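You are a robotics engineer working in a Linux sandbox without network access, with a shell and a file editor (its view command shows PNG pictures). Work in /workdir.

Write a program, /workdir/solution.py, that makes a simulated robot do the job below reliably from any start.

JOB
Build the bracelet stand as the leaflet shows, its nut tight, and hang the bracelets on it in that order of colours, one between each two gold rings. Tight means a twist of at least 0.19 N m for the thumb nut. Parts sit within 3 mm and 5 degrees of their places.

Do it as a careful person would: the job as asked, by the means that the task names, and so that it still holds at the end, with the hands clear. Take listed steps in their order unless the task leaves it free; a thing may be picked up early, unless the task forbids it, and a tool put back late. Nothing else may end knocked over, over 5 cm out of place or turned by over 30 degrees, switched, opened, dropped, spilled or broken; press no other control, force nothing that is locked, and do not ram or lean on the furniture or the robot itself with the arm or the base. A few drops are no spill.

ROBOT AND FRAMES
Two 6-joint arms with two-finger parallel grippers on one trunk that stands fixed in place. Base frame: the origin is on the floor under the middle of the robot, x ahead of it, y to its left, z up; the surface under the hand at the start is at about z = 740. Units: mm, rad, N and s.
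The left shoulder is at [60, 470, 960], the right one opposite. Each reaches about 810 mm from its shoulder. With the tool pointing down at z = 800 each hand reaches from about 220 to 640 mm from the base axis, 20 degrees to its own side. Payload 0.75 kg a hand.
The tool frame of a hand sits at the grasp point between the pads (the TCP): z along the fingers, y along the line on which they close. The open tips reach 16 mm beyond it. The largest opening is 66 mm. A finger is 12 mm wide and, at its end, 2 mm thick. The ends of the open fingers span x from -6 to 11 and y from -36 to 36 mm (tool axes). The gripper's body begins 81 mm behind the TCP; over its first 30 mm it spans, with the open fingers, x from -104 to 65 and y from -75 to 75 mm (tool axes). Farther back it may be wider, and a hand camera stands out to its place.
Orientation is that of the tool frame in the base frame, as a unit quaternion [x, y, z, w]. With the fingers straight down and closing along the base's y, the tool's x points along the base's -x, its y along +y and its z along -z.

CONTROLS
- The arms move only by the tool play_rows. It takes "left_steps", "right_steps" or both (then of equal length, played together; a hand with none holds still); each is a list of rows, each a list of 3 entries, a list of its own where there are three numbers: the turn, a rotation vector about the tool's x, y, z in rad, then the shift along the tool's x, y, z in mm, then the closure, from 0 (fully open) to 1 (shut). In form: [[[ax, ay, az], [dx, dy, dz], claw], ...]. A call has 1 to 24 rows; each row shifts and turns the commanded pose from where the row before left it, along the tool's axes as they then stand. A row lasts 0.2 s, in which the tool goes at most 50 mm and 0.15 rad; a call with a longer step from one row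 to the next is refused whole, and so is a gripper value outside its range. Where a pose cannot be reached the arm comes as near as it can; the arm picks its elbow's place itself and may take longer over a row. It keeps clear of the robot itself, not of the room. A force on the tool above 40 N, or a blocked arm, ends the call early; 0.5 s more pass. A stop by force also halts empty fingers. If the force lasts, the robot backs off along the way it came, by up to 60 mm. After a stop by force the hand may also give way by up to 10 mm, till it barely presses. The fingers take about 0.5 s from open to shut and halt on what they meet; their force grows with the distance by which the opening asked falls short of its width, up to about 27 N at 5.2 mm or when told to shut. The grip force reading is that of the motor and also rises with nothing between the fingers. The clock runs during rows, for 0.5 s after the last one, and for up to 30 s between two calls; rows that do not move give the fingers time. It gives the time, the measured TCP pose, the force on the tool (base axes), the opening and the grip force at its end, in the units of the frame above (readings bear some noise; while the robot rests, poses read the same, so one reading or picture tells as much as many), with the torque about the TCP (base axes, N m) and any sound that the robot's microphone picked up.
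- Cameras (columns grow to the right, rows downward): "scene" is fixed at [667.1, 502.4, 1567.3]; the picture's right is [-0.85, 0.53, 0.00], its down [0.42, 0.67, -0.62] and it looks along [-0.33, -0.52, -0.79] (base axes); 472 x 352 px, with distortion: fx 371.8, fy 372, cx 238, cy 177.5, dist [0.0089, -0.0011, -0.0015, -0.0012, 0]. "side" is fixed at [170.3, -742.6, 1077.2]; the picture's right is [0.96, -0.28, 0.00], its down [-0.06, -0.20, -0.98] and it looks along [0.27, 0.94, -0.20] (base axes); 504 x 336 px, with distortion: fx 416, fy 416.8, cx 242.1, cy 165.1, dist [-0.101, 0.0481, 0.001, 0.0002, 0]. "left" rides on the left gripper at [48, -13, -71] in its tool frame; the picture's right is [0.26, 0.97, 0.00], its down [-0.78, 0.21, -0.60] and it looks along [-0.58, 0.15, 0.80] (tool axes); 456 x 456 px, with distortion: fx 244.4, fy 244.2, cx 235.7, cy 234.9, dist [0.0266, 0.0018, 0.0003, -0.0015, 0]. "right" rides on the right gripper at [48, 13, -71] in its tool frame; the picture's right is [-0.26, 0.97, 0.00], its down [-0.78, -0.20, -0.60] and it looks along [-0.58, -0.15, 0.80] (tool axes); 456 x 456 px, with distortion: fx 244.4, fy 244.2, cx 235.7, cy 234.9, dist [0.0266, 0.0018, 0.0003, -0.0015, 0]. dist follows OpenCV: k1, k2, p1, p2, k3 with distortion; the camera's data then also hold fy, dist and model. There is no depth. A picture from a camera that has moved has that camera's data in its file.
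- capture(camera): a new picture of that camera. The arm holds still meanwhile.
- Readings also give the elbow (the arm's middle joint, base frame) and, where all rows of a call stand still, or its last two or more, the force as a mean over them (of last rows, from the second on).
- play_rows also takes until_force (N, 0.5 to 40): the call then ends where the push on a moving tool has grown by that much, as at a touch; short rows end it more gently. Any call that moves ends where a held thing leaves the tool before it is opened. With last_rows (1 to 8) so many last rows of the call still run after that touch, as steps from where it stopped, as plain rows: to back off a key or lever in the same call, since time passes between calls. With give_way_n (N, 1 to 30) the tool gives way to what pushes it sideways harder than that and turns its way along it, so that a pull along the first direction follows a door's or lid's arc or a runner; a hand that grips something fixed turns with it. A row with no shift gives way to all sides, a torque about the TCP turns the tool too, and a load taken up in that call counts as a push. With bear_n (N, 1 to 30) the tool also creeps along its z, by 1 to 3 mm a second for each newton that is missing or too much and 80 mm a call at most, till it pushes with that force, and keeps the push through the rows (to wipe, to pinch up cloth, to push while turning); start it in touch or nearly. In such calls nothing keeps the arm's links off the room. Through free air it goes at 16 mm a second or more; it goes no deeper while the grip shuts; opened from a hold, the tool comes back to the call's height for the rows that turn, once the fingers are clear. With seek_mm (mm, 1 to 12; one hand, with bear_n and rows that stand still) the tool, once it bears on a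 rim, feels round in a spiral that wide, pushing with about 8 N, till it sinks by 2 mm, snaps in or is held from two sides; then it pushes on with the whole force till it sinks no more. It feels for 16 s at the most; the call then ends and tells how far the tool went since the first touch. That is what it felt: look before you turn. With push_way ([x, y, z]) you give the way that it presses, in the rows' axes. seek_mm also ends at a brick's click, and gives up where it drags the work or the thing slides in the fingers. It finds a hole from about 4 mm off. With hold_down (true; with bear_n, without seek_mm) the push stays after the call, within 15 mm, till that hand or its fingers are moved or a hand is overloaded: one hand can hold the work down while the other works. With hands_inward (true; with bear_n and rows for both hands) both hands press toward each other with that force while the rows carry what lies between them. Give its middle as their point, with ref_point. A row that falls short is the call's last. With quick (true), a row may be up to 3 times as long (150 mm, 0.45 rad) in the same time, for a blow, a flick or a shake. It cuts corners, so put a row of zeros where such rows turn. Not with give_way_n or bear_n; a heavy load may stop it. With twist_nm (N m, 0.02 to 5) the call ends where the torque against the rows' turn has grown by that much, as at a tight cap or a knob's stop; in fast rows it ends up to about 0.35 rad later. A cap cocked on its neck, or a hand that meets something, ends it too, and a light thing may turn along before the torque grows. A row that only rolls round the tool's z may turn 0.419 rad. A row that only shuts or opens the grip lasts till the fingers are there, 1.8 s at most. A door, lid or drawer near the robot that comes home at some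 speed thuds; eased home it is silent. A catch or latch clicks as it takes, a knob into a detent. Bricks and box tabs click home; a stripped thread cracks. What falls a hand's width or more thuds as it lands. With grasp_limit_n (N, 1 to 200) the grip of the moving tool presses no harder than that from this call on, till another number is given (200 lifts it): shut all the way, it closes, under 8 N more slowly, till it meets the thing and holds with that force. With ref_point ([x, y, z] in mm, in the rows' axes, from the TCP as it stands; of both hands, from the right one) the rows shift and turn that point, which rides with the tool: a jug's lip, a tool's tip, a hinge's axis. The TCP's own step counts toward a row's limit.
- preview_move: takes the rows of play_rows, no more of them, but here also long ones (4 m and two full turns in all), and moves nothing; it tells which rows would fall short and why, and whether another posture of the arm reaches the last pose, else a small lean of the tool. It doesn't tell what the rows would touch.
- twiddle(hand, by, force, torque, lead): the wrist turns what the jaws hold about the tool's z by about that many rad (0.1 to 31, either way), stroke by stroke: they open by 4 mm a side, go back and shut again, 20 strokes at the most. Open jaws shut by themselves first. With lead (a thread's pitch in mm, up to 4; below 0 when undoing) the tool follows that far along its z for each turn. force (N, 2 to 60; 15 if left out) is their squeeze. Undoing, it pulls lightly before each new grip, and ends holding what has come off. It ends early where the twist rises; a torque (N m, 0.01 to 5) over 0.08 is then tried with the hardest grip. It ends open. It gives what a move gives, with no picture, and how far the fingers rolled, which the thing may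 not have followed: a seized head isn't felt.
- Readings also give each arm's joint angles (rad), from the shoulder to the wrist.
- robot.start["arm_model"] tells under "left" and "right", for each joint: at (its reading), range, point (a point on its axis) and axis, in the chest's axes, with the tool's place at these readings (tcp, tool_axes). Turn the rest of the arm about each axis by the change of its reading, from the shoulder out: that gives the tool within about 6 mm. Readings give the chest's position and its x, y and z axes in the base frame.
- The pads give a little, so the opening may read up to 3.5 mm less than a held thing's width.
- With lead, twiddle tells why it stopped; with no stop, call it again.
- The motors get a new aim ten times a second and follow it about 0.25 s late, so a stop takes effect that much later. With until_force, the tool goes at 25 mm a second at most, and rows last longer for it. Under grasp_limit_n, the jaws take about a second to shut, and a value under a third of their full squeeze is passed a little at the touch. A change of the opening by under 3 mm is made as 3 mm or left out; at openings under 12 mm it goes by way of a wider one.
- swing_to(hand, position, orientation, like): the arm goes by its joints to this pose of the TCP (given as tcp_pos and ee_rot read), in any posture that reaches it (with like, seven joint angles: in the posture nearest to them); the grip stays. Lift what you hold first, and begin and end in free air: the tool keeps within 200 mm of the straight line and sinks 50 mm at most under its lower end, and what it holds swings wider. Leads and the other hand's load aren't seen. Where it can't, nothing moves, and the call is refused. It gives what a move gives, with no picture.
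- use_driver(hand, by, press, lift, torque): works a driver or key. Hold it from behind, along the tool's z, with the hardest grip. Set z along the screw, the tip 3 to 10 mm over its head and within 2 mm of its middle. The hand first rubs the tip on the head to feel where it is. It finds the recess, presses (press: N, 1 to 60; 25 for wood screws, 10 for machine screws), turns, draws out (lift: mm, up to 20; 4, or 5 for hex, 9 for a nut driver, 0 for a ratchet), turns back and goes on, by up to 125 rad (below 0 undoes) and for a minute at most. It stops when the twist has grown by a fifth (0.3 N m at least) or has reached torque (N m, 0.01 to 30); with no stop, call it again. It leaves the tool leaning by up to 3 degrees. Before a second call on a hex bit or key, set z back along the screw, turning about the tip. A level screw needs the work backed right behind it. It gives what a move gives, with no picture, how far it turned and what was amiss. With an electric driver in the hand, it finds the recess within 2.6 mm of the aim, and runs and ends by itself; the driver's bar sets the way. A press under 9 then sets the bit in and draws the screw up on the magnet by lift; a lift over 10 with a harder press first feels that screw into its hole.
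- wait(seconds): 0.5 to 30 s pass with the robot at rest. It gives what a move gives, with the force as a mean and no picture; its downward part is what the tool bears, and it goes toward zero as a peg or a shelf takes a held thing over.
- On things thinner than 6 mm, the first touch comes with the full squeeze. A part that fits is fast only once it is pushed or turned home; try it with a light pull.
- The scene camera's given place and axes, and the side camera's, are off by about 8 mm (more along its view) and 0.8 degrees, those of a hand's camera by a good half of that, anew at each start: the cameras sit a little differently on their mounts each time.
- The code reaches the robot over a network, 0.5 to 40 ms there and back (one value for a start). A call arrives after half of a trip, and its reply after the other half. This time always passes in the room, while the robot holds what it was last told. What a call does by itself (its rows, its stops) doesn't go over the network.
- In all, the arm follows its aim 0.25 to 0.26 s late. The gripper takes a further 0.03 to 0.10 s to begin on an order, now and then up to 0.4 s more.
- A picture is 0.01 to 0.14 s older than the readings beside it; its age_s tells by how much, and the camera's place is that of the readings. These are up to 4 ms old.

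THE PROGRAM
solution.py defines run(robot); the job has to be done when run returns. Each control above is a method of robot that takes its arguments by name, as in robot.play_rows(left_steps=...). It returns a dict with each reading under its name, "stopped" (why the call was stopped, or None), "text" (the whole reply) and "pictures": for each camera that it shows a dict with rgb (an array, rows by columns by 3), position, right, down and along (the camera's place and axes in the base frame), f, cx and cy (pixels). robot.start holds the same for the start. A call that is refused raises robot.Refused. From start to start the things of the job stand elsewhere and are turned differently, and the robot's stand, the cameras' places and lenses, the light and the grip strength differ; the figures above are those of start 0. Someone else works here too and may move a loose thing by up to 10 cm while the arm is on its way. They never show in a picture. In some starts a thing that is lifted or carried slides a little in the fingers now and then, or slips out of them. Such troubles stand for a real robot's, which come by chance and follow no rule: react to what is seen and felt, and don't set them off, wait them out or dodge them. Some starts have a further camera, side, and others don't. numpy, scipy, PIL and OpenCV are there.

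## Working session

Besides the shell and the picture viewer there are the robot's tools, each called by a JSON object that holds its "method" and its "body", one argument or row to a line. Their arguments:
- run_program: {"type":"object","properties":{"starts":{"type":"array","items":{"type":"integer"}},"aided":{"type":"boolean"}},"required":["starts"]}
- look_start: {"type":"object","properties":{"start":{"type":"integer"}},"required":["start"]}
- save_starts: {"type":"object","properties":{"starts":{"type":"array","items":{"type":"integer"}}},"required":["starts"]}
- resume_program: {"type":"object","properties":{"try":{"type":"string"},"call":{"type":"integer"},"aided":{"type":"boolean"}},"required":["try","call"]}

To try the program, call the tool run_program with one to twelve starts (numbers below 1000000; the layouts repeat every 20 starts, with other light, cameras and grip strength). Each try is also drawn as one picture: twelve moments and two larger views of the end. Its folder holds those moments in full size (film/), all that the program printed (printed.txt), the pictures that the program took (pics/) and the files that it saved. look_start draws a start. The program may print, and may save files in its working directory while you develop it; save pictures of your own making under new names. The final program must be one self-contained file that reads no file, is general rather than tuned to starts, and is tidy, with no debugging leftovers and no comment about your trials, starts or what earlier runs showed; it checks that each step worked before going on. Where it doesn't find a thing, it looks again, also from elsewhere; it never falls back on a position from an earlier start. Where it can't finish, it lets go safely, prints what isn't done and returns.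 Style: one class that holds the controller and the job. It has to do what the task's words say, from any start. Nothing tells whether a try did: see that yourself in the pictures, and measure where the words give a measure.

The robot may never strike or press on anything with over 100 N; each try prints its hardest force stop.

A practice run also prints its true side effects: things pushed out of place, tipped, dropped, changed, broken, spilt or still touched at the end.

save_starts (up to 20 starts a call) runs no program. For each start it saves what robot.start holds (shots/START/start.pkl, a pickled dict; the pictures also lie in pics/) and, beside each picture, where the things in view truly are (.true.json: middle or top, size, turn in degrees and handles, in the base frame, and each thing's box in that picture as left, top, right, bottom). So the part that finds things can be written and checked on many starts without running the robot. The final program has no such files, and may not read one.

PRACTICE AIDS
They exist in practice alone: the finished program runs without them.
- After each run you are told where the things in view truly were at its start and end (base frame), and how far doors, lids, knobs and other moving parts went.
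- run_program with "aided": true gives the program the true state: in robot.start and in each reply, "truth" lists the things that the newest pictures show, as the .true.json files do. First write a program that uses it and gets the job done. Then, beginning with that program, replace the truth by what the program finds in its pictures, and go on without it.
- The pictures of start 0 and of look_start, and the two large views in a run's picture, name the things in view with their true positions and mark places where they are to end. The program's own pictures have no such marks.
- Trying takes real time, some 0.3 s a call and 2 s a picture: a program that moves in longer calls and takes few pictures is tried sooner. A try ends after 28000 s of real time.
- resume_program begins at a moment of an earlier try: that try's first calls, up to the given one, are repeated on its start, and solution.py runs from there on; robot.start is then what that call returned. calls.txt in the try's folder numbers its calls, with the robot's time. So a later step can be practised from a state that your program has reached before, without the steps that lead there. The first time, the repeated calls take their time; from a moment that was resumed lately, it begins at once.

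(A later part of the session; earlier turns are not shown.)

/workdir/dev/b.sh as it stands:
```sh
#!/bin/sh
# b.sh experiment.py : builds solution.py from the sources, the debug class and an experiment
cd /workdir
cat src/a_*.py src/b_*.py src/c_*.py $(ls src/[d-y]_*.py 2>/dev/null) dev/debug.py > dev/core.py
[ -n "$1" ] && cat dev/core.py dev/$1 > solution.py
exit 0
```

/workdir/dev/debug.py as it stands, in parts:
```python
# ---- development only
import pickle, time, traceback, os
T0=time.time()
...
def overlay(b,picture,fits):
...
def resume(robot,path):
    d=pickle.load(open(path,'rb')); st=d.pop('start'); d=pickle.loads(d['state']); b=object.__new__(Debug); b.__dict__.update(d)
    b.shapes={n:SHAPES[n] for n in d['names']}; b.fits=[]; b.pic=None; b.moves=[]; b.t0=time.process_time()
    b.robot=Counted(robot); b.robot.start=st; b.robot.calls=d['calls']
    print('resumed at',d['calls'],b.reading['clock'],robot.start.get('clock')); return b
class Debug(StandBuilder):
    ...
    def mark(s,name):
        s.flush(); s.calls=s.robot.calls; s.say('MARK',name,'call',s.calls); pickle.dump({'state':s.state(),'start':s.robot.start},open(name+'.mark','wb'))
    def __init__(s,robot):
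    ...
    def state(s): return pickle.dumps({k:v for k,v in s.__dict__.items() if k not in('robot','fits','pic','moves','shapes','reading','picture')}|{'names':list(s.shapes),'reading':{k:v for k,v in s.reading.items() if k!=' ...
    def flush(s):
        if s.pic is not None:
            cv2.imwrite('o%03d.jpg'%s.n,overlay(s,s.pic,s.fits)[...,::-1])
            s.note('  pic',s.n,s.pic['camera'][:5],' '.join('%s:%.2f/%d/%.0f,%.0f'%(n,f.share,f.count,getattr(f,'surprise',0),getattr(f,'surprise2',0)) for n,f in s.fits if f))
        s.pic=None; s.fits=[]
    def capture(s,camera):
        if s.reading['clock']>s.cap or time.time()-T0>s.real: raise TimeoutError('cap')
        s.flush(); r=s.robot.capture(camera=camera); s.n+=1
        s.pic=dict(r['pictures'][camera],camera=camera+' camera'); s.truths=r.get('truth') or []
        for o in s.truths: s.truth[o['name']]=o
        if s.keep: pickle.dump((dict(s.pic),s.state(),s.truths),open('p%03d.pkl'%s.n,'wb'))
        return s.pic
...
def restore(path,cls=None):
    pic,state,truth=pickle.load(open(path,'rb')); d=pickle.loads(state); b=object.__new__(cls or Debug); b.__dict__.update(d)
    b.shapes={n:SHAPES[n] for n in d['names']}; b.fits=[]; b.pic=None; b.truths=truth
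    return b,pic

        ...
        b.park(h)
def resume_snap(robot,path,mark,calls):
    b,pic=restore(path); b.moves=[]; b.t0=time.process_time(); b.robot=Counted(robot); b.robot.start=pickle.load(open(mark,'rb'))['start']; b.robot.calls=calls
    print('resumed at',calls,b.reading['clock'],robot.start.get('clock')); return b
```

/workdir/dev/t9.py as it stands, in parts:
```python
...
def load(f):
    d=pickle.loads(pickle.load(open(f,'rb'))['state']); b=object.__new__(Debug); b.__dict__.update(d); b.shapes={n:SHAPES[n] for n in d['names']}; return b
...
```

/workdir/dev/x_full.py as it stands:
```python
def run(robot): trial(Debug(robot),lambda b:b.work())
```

{"method": "run_program", "body": {
  "starts": [15,17,18,19,28,32,20,23,36,27,21,29],
  "aided": true
}}

```text
start 15: the program ran to its end; ended at 1340 s after 778 calls; force stops 0; side effects: none; picture: runs/037_start15/film.png
truly, at the start (base frame, mm): square post middle [538.0, -175.0, 846.0], turned -90.0 degrees; square sleeve middle [573.0, 333.0, 755.0], turned -19.0 degrees; velvet bar middle [330.0, 35.0, 780.0], turned -90.0 degrees; bead bracelet middle [427.0, 230.0, 792.0], turned -173.0 degrees; bead bracelet middle [427.0, -210.0, 792.0], turned -173.0 degrees; bead bracelet middle [427.0, -110.0, 792.0], turned -173.0 degrees; bead bracelet middle [427.0, 280.0, 792.0], turned -173.0 degrees; bead bracelet middle [427.0, 180.0, 792.0], turned -173.0 degrees; bead bracelet middle [427.0, -160.0, 792.0], turned -173.0 degrees; thumb nut middle [535.0, 260.0, 760.0], turned 90.0 degrees; bracelet board middle [435.0, 35.0, 761.0], turned -90.0 degrees; marble foot middle [495.0, 35.0, 765.0], turned -90.0 degrees; bracelet stand leaflet middle [732.0, 100.0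, 873.0], turned -88.0 degrees
truly, at the end (base frame, mm): square post middle [495.0, 35.0, 850.0], turned -91.0 degrees; square sleeve middle [495.0, 35.0, 786.0], turned -92.0 degrees; velvet bar middle [495.0, 35.0, 913.0], turned -89.0 degrees; bead bracelet middle [492.0, 138.0, 905.0], turned 2.0 degrees; bead bracelet middle [494.0, 108.0, 905.0], turned 180.0 degrees; bead bracelet middle [494.0, 75.0, 905.0], turned 3.0 degrees; bead bracelet middle [496.0, -3.0, 905.0], turned -180.0 degrees; bead bracelet middle [496.0, -37.0, 905.0], turned 3.0 degrees; bead bracelet middle [498.0, -68.0, 905.0], turned 1.0 degrees; thumb nut middle [495.0, 35.0, 941.0], turned 121.0 degrees
[ 859.8] TROUBLE green there is no room to take the green ['hang:1739', 'thread:1719', 'fetch:1485', 'pick_up:1435', 'take:1403']
cpu 126.229978371

start 17: the program ran to its end; ended at 1332 s after 768 calls; force stops 0; side effects: none; picture: runs/037_start17/film.png
truly, at the start (base frame, mm): square post middle [538.0, -175.0, 846.0], turned -90.0 degrees; square sleeve middle [477.0, 345.0, 748.0], turned 176.0 degrees; velvet bar middle [330.0, 35.0, 780.0], turned -90.0 degrees; bead bracelet middle [427.0, 230.0, 792.0], turned -177.0 degrees; bead bracelet middle [427.0, -210.0, 792.0], turned -177.0 degrees; bead bracelet middle [427.0, -110.0, 792.0], turned -177.0 degrees; bead bracelet middle [427.0, 280.0, 792.0], turned -177.0 degrees; bead bracelet middle [427.0, 180.0, 792.0], turned -177.0 degrees; bead bracelet middle [427.0, -160.0, 792.0], turned -177.0 degrees; thumb nut middle [554.0, 276.0, 760.0], turned 72.0 degrees; bracelet board middle [435.0, 35.0, 761.0], turned -90.0 degrees; marble foot middle [495.0, 35.0, 765.0], turned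 -90.0 degrees
truly, at the end (base frame, mm): square post middle [495.0, 35.0, 850.0], turned -91.0 degrees; square sleeve middle [495.0, 35.0, 786.0], turned -91.0 degrees; velvet bar middle [495.0, 35.0, 913.0], turned -89.0 degrees; bead bracelet middle [494.0, 140.0, 905.0], turned 3.0 degrees; bead bracelet middle [493.0, 107.0, 905.0], turned 179.0 degrees; bead bracelet middle [495.0, 74.0, 905.0], turned 180.0 degrees; bead bracelet middle [496.0, -3.0, 905.0], turned 2.0 degrees; bead bracelet middle [496.0, -36.0, 905.0], turned 1.0 degrees; bead bracelet middle [496.0, -69.0, 905.0], turned 0.0 degrees; thumb nut middle [495.0, 35.0, 941.0], turned 103.0 degrees; oil vial middle [445.0, -645.0, 774.0], turned -90.0 degrees
cpu 111.197753908

start 18: the program ran to its end; ended at 1198 s after 682 calls; force stops 0; side effects: none; picture: runs/037_start18/film.png
truly, at the start (base frame, mm): square post middle [538.0, -125.0, 846.0], turned -90.0 degrees; square sleeve middle [533.0, 256.0, 760.0], turned -105.0 degrees; velvet bar middle [330.0, 85.0, 780.0], turned -90.0 degrees; bead bracelet middle [427.0, 280.0, 792.0], turned -174.0 degrees; bead bracelet middle [427.0, -160.0, 792.0], turned -174.0 degrees; bead bracelet middle [427.0, -60.0, 792.0], turned -174.0 degrees; bead bracelet middle [427.0, 330.0, 792.0], turned -174.0 degrees; bead bracelet middle [427.0, 230.0, 792.0], turned -174.0 degrees; bead bracelet middle [427.0, -110.0, 792.0], turned -174.0 degrees; thumb nut middle [535.0, 310.0, 760.0], turned 90.0 degrees; bracelet board middle [435.0, 85.0, 761.0], turned -90.0 degrees; marble foot middle [495.0, 85.0, 765.0], turned -90.0 degrees; bracelet stand leaflet middle [723.0, 102.0, 873.0], turned -98.0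 degrees
truly, at the end (base frame, mm): square post middle [495.0, 85.0, 850.0], turned -91.0 degrees; square sleeve middle [495.0, 85.0, 786.0], turned -91.0 degrees; velvet bar middle [495.0, 85.0, 913.0], turned -89.0 degrees; bead bracelet middle [494.0, 188.0, 905.0], turned 2.0 degrees; bead bracelet middle [495.0, 154.0, 905.0], turned 4.0 degrees; bead bracelet middle [495.0, 123.0, 905.0], turned 1.0 degrees; bead bracelet middle [495.0, 46.0, 905.0], turned -1.0 degrees; bead bracelet middle [496.0, 16.0, 905.0], turned 1.0 degrees; bead bracelet middle [497.0, -18.0, 905.0], turned -1.0 degrees; thumb nut middle [495.0, 85.0, 941.0], turned 95.0 degrees; oil vial middle [445.0, -595.0, 774.0], turned -90.0 degrees; bracelet board middle [435.0, 85.0, 761.0], turned -90.0 degrees; marble foot middle [495.0, 85.0, 765.0], turned -90.0 degrees; polish bottle middle [545.0, -560.0, 781.0], turned -90.0 degrees
[ 832.5] TROUBLE green there is no room to take the green ['hang:1739', 'thread:1719', 'fetch:1485', 'pick_up:1435', 'take:1403']
cpu 100.554336587

start 19: the program ran to its end; ended at 1252 s after 734 calls; force stops 0; side effects: none; picture: runs/037_start19/film.png
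truly, at the start (base frame, mm): square post middle [538.0, -175.0, 846.0], turned -90.0 degrees; square sleeve middle [509.0, 350.0, 748.0], turned 143.0 degrees; velvet bar middle [330.0, 35.0, 780.0], turned -90.0 degrees; bead bracelet middle [427.0, 230.0, 792.0], turned -177.0 degrees; bead bracelet middle [427.0, -210.0, 792.0], turned -177.0 degrees; bead bracelet middle [427.0, -110.0, 792.0], turned -177.0 degrees; bead bracelet middle [427.0, 280.0, 792.0], turned -177.0 degrees; bead bracelet middle [427.0, 180.0, 792.0], turned -177.0 degrees; bead bracelet middle [427.0, -160.0, 792.0], turned -177.0 degrees; thumb nut middle [518.0, 278.0, 760.0], turned -109.0 degrees; bracelet board middle [435.0, 35.0, 761.0], turned -90.0 degrees; marble foot middle [495.0, 35.0, 765.0], turned -90.0 degrees; bracelet stand leaflet middle [728.0, -47.0, 873.0], turned -84.0 degrees
truly, at the end (base frame, mm): square post middle [495.0, 35.0, 850.0], turned -90.0 degrees; square sleeve middle [495.0, 35.0, 786.0], turned 179.0 degrees; velvet bar middle [495.0, 35.0, 913.0], turned -89.0 degrees; bead bracelet middle [493.0, 137.0, 905.0], turned 2.0 degrees; bead bracelet middle [493.0, 106.0, 905.0], turned -178.0 degrees; bead bracelet middle [494.0, 75.0, 905.0], turned -178.0 degrees; bead bracelet middle [497.0, -4.0, 905.0], turned -180.0 degrees; bead bracelet middle [497.0, -37.0, 905.0], turned 0.0 degrees; bead bracelet middle [497.0, -70.0, 905.0], turned -1.0 degrees; thumb nut middle [495.0, 35.0, 941.0], turned -74.0 degrees; oil vial middle [445.0, -645.0, 774.0], turned -90.0 degrees
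[ 791.0] TROUBLE green there is no room to take the green ['hang:1739', 'thread:1719', 'fetch:1485', 'pick_up:1435', 'take:1403']
cpu 106.73349352800001

start 28: the program ran to its end; ended at 1446 s after 884 calls; force stops 0; side effects: none; picture: runs/037_start28/film.png
truly, at the start (base frame, mm): square post middle [538.0, -175.0, 846.0], turned -90.0 degrees; square sleeve middle [576.0, 343.0, 754.0], turned 151.0 degrees; velvet bar middle [330.0, 35.0, 780.0], turned -90.0 degrees; bead bracelet middle [427.0, 230.0, 792.0], turned -174.0 degrees; bead bracelet middle [427.0, -210.0, 792.0], turned -174.0 degrees; bead bracelet middle [427.0, -110.0, 792.0], turned -174.0 degrees; bead bracelet middle [427.0, 280.0, 792.0], turned -174.0 degrees; bead bracelet middle [427.0, 180.0, 792.0], turned -174.0 degrees; bead bracelet middle [427.0, -160.0, 792.0], turned -174.0 degrees; thumb nut middle [535.0, 260.0, 760.0], turned 90.0 degrees; bracelet board middle [435.0, 35.0, 761.0], turned -90.0 degrees; marble foot middle [495.0, 35.0, 765.0], turned -90.0 degrees
truly, at the end (base frame, mm): square post middle [491.0, 36.0, 850.0], turned -96.0 degrees; square sleeve middle [491.0, 36.0, 786.0], turned 84.0 degrees; velvet bar middle [491.0, 36.0, 913.0], turned -98.0 degrees; bead bracelet middle [505.0, 139.0, 905.0], turned -8.0 degrees; bead bracelet middle [500.0, 105.0, 905.0], turned -7.0 degrees; bead bracelet middle [497.0, 75.0, 905.0], turned -9.0 degrees; bead bracelet middle [486.0, -2.0, 905.0], turned 171.0 degrees; bead bracelet middle [481.0, -35.0, 905.0], turned -10.0 degrees; bead bracelet middle [476.0, -67.0, 905.0], turned -10.0 degrees; thumb nut middle [491.0, 36.0, 941.0], turned 170.0 degrees
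[ 279.5] TROUBLE nut the nut is not where it was ['start_nut:1594', 'bring:1541', 'fetch:1485', 'pick_up:1435', 'take:1401', 'watch:1383']
[ 295.7] TROUBLE nut the nut lies where no hand can take it ['start_nut:1594', 'bring:1541', 'fetch:1485', 'pick_up:1432']
[ 303.0] TROUBLE nut the nut lies where no hand can take it ['start_nut:1594', 'bring:1541', 'fetch:1485', 'pick_up:1432']
[ 310.3] TROUBLE nut the nut lies where no hand can take it ['start_nut:1594', 'bring:1541', 'fetch:1485', 'pick_up:1432']
[ 317.1] TROUBLE nut the nut lies where no hand can take it ['start_nut:1594', 'bring:1541', 'fetch:1485', 'pick_up:1432']
[ 324.0] TROUBLE nut the nut lies where no hand can take it ['start_nut:1594', 'bring:1541', 'fetch:1485', 'pick_up:1432']
[ 975.5] TROUBLE green there is no room to take the green ['hang:1739', 'thread:1719', 'fetch:1485', 'pick_up:1435', 'take:1403']
cpu 139.047123672

start 32: the program ran to its end; ended at 1296 s after 770 calls; force stops 0; side effects: none; picture: runs/037_start32/film.png
truly, at the start (base frame, mm): square post middle [538.0, -175.0, 846.0], turned -90.0 degrees; square sleeve middle [304.0, 223.0, 760.0], turned -95.0 degrees; velvet bar middle [330.0, 35.0, 780.0], turned -90.0 degrees; bead bracelet middle [427.0, 230.0, 792.0], turned -171.0 degrees; bead bracelet middle [427.0, -210.0, 792.0], turned -171.0 degrees; bead bracelet middle [427.0, -110.0, 792.0], turned -171.0 degrees; bead bracelet middle [427.0, 280.0, 792.0], turned -171.0 degrees; bead bracelet middle [427.0, 180.0, 792.0], turned -171.0 degrees; bead bracelet middle [427.0, -160.0, 792.0], turned -171.0 degrees; thumb nut middle [520.0, 263.0, 760.0], turned 146.0 degrees; bracelet board middle [435.0, 35.0, 761.0], turned -90.0 degrees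; marble foot middle [495.0, 35.0, 765.0], turned -90.0 degrees; bracelet stand leaflet middle [731.0, 85.0, 873.0], turned -98.0 degrees
truly, at the end (base frame, mm): square post middle [495.0, 35.0, 850.0], turned -91.0 degrees; square sleeve middle [495.0, 35.0, 786.0], turned -91.0 degrees; velvet bar middle [495.0, 35.0, 913.0], turned -89.0 degrees; bead bracelet middle [493.0, 137.0, 905.0], turned 1.0 degrees; bead bracelet middle [493.0, 105.0, 905.0], turned -1.0 degrees; bead bracelet middle [494.0, 74.0, 905.0], turned -2.0 degrees; bead bracelet middle [496.0, -5.0, 905.0], turned -179.0 degrees; bead bracelet middle [496.0, -37.0, 905.0], turned -3.0 degrees; bead bracelet middle [497.0, -69.0, 905.0], turned 1.0 degrees; thumb nut middle [495.0, 35.0, 941.0], turned -171.0 degrees
[ 818.4] TROUBLE green there is no room to take the green ['hang:1739', 'thread:1719', 'fetch:1485', 'pick_up:1435', 'take:1403']
cpu 112.835882981

start 20: the program ran to its end; ended at 1284 s after 767 calls; force stops 0; side effects: none; picture: runs/037_start20/film.png
truly, at the start (base frame, mm): square post middle [538.0, -175.0, 846.0], turned -90.0 degrees; square sleeve middle [461.0, 324.0, 760.0], turned 131.0 degrees; velvet bar middle [330.0, 35.0, 780.0], turned -90.0 degrees; bead bracelet middle [427.0, 230.0, 792.0], turned -171.0 degrees; bead bracelet middle [427.0, -210.0, 792.0], turned -171.0 degrees; bead bracelet middle [427.0, -110.0, 792.0], turned -171.0 degrees; bead bracelet middle [427.0, 280.0, 792.0], turned -171.0 degrees; bead bracelet middle [427.0, 180.0, 792.0], turned -171.0 degrees; bead bracelet middle [427.0, -160.0, 792.0], turned -171.0 degrees; thumb nut middle [535.0, 260.0, 760.0], turned 90.0 degrees; bracelet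 board middle [435.0, 35.0, 761.0], turned -90.0 degrees; marble foot middle [495.0, 35.0, 765.0], turned -90.0 degrees; bracelet stand leaflet middle [714.0, -20.0, 873.0], turned -85.0 degrees
truly, at the end (base frame, mm): square post middle [495.0, 35.0, 850.0], turned -91.0 degrees; square sleeve middle [495.0, 35.0, 786.0], turned 179.0 degrees; velvet bar middle [495.0, 35.0, 913.0], turned -88.0 degrees; bead bracelet middle [492.0, 138.0, 905.0], turned 2.0 degrees; bead bracelet middle [493.0, 108.0, 905.0], turned 1.0 degrees; bead bracelet middle [494.0, 74.0, 905.0], turned 0.0 degrees; bead bracelet middle [496.0, -5.0, 905.0], turned -177.0 degrees; bead bracelet middle [497.0, -36.0, 905.0], turned -177.0 degrees; bead bracelet middle [498.0, -67.0, 905.0], turned 1.0 degrees; thumb nut middle [495.0, 35.0, 941.0], turned 116.0 degrees; oil vial middle [445.0, -645.0, 774.0], turned -90.0 degrees
cpu 105.577515149

start 23: the program ran to its end; ended at 1217 s after 709 calls; force stops 0; side effects: none; picture: runs/037_start23/film.png
truly, at the start (base frame, mm): square post middle [538.0, -175.0, 846.0], turned -90.0 degrees; square sleeve middle [521.0, 312.0, 760.0], turned 178.0 degrees; velvet bar middle [330.0, 35.0, 780.0], turned -90.0 degrees; bead bracelet middle [427.0, 230.0, 792.0], turned -172.0 degrees; bead bracelet middle [427.0, -210.0, 792.0], turned -172.0 degrees; bead bracelet middle [427.0, -110.0, 792.0], turned -172.0 degrees; bead bracelet middle [427.0, 280.0, 792.0], turned -172.0 degrees; bead bracelet middle [427.0, 180.0, 792.0], turned -172.0 degrees; bead bracelet middle [427.0, -160.0, 792.0], turned -172.0 degrees; thumb nut middle [535.0, 260.0, 760.0], turned 90.0 degrees; bracelet board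 middle [435.0, 35.0, 761.0], turned -90.0 degrees; marble foot middle [495.0, 35.0, 765.0], turned -90.0 degrees; bracelet stand leaflet middle [712.0, -49.0, 873.0], turned -84.0 degrees
truly, at the end (base frame, mm): square post middle [495.0, 35.0, 850.0], turned -91.0 degrees; square sleeve middle [495.0, 35.0, 786.0], turned -91.0 degrees; velvet bar middle [495.0, 35.0, 913.0], turned -89.0 degrees; bead bracelet middle [492.0, 139.0, 905.0], turned 3.0 degrees; bead bracelet middle [493.0, 106.0, 905.0], turned 3.0 degrees; bead bracelet middle [494.0, 74.0, 905.0], turned -174.0 degrees; bead bracelet middle [496.0, -4.0, 905.0], turned -3.0 degrees; bead bracelet middle [496.0, -35.0, 905.0], turned -175.0 degrees; bead bracelet middle [497.0, -67.0, 905.0], turned 1.0 degrees; thumb nut middle [495.0, 35.0, 941.0], turned 121.0 degrees; oil vial middle [445.0, -645.0, 774.0], turned -90.0 degrees
cpu 101.157222694

start 36: the program ran to its end; ended at 1179 s after 688 calls; force stops 0; side effects: none; picture: runs/037_start36/film.png
truly, at the start (base frame, mm): square post middle [638.0, -175.0, 846.0], turned -90.0 degrees; square sleeve middle [371.0, 32.0, 748.0], turned 61.0 degrees; velvet bar middle [430.0, 35.0, 780.0], turned -90.0 degrees; bead bracelet middle [527.0, 230.0, 792.0], turned -178.0 degrees; bead bracelet middle [527.0, -210.0, 792.0], turned -178.0 degrees; bead bracelet middle [527.0, -110.0, 792.0], turned -178.0 degrees; bead bracelet middle [527.0, 280.0, 792.0], turned -178.0 degrees; bead bracelet middle [527.0, 180.0, 792.0], turned -178.0 degrees; bead bracelet middle [527.0, -160.0, 792.0], turned -178.0 degrees; thumb nut middle [635.0, 260.0, 760.0], turned 90.0 degrees; bracelet board middle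 [535.0, 35.0, 761.0], turned -90.0 degrees; marble foot middle [595.0, 35.0, 765.0], turned -90.0 degrees
truly, at the end (base frame, mm): square post middle [595.0, 35.0, 850.0], turned -91.0 degrees; square sleeve middle [595.0, 35.0, 786.0], turned 89.0 degrees; velvet bar middle [595.0, 35.0, 913.0], turned -92.0 degrees; bead bracelet middle [599.0, 138.0, 905.0], turned -1.0 degrees; bead bracelet middle [597.0, 105.0, 905.0], turned 179.0 degrees; bead bracelet middle [596.0, 74.0, 905.0], turned 179.0 degrees; bead bracelet middle [594.0, -3.0, 905.0], turned 176.0 degrees; bead bracelet middle [594.0, -35.0, 904.0], turned -180.0 degrees; bead bracelet middle [591.0, -69.0, 905.0], turned -4.0 degrees; thumb nut middle [595.0, 35.0, 942.0], turned -161.0 degrees
cpu 97.582352188

start 27: the program ran to its end; ended at 1293 s after 730 calls; force stops 0; side effects: none; picture: runs/037_start27/film.png
truly, at the start (base frame, mm): square post middle [588.0, -125.0, 846.0], turned -90.0 degrees; square sleeve middle [634.0, 311.0, 756.0], turned -90.0 degrees; velvet bar middle [380.0, 85.0, 780.0], turned -90.0 degrees; bead bracelet middle [477.0, 280.0, 792.0], turned -173.0 degrees; bead bracelet middle [477.0, -160.0, 792.0], turned -173.0 degrees; bead bracelet middle [477.0, -60.0, 792.0], turned -173.0 degrees; bead bracelet middle [477.0, 330.0, 792.0], turned -173.0 degrees; bead bracelet middle [477.0, 230.0, 792.0], turned -173.0 degrees; bead bracelet middle [477.0, -110.0, 792.0], turned -173.0 degrees; thumb nut middle [578.0, 330.0, 760.0], turned 36.0 degrees; bracelet board middle [485.0, 85.0, 761.0], turned -90.0 degrees; marble foot middle [545.0, 85.0, 765.0], turned -90.0 degrees
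truly, at the end (base frame, mm): square post middle [545.0, 85.0, 850.0], turned -91.0 degrees; square sleeve middle [545.0, 85.0, 786.0], turned 179.0 degrees; velvet bar middle [545.0, 85.0, 913.0], turned -89.0 degrees; bead bracelet middle [543.0, 188.0, 905.0], turned 2.0 degrees; bead bracelet middle [543.0, 157.0, 905.0], turned -177.0 degrees; bead bracelet middle [544.0, 122.0, 905.0], turned 1.0 degrees; bead bracelet middle [547.0, 48.0, 905.0], turned -180.0 degrees; bead bracelet middle [546.0, 14.0, 905.0], turned 180.0 degrees; bead bracelet middle [547.0, -19.0, 905.0], turned -1.0 degrees; thumb nut middle [545.0, 85.0, 941.0], turned 53.0 degrees; oil vial middle [495.0, -595.0, 774.0], turned -90.0 degrees; bracelet board middle [485.0, 85.0, 761.0], turned -90.0 degrees
cpu 100.224441231

start 21: the program ran to its end; ended at 1328 s after 739 calls; force stops 0; side effects: none; picture: runs/037_start21/film.png
truly, at the start (base frame, mm): square post middle [638.0, -175.0, 846.0], turned -90.0 degrees; square sleeve middle [370.0, 42.0, 748.0], turned 132.0 degrees; velvet bar middle [430.0, 35.0, 780.0], turned -90.0 degrees; bead bracelet middle [527.0, 230.0, 792.0], turned -178.0 degrees; bead bracelet middle [527.0, -210.0, 792.0], turned -178.0 degrees; bead bracelet middle [527.0, -110.0, 792.0], turned -178.0 degrees; bead bracelet middle [527.0, 280.0, 792.0], turned -178.0 degrees; bead bracelet middle [527.0, 180.0, 792.0], turned -178.0 degrees; bead bracelet middle [527.0, -160.0, 792.0], turned -178.0 degrees; thumb nut middle [631.0, 245.0, 760.0], turned -30.0 degrees; bracelet board middle [535.0, 35.0, 761.0], turned -90.0 degrees; marble foot middle [595.0, 35.0, 765.0], turned -90.0 degrees
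truly, at the end (base frame, mm): square post middle [594.0, 35.0, 850.0], turned -90.0 degrees; square sleeve middle [594.0, 35.0, 786.0], turned 179.0 degrees; velvet bar middle [594.0, 35.0, 913.0], turned -90.0 degrees; bead bracelet middle [595.0, 138.0, 905.0], turned 0.0 degrees; bead bracelet middle [594.0, 107.0, 905.0], turned -180.0 degrees; bead bracelet middle [594.0, 74.0, 905.0], turned -180.0 degrees; bead bracelet middle [594.0, -3.0, 905.0], turned -180.0 degrees; bead bracelet middle [593.0, -36.0, 905.0], turned 179.0 degrees; bead bracelet middle [593.0, -70.0, 905.0], turned -3.0 degrees; thumb nut middle [594.0, 35.0, 941.0], turned 29.0 degrees
cpu 103.74968900600001

start 29: the program ran to its end; ended at 1269 s after 731 calls; force stops 0; side effects: none; picture: runs/037_start29/film.png
truly, at the start (base frame, mm): square post middle [588.0, -175.0, 846.0], turned -90.0 degrees; square sleeve middle [463.0, 138.0, 760.0], turned 78.0 degrees; velvet bar middle [380.0, 35.0, 780.0], turned -90.0 degrees; bead bracelet middle [477.0, 230.0, 792.0], turned -175.0 degrees; bead bracelet middle [477.0, -210.0, 792.0], turned -175.0 degrees; bead bracelet middle [477.0, -110.0, 792.0], turned -175.0 degrees; bead bracelet middle [477.0, 280.0, 792.0], turned -175.0 degrees; bead bracelet middle [477.0, 180.0, 792.0], turned -175.0 degrees; bead bracelet middle [477.0, -160.0, 792.0], turned -175.0 degrees; thumb nut middle [572.0, 267.0, 760.0], turned -85.0 degrees; bracelet board middle [485.0, 35.0, 761.0], turned -90.0 degrees; marble foot middle [545.0, 35.0, 765.0], turned -90.0 degrees
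truly, at the end (base frame, mm): square post middle [545.0, 35.0, 850.0], turned -91.0 degrees; square sleeve middle [545.0, 35.0, 786.0], turned -91.0 degrees; velvet bar middle [545.0, 35.0, 913.0], turned -88.0 degrees; bead bracelet middle [542.0, 139.0, 905.0], turned 1.0 degrees; bead bracelet middle [543.0, 107.0, 905.0], turned -177.0 degrees; bead bracelet middle [544.0, 74.0, 905.0], turned -177.0 degrees; bead bracelet middle [547.0, -3.0, 905.0], turned -179.0 degrees; bead bracelet middle [547.0, -37.0, 905.0], turned -179.0 degrees; bead bracelet middle [547.0, -70.0, 905.0], turned -1.0 degrees; thumb nut middle [545.0, 35.0, 941.0], turned -15.0 degrees
cpu 108.32979644
```

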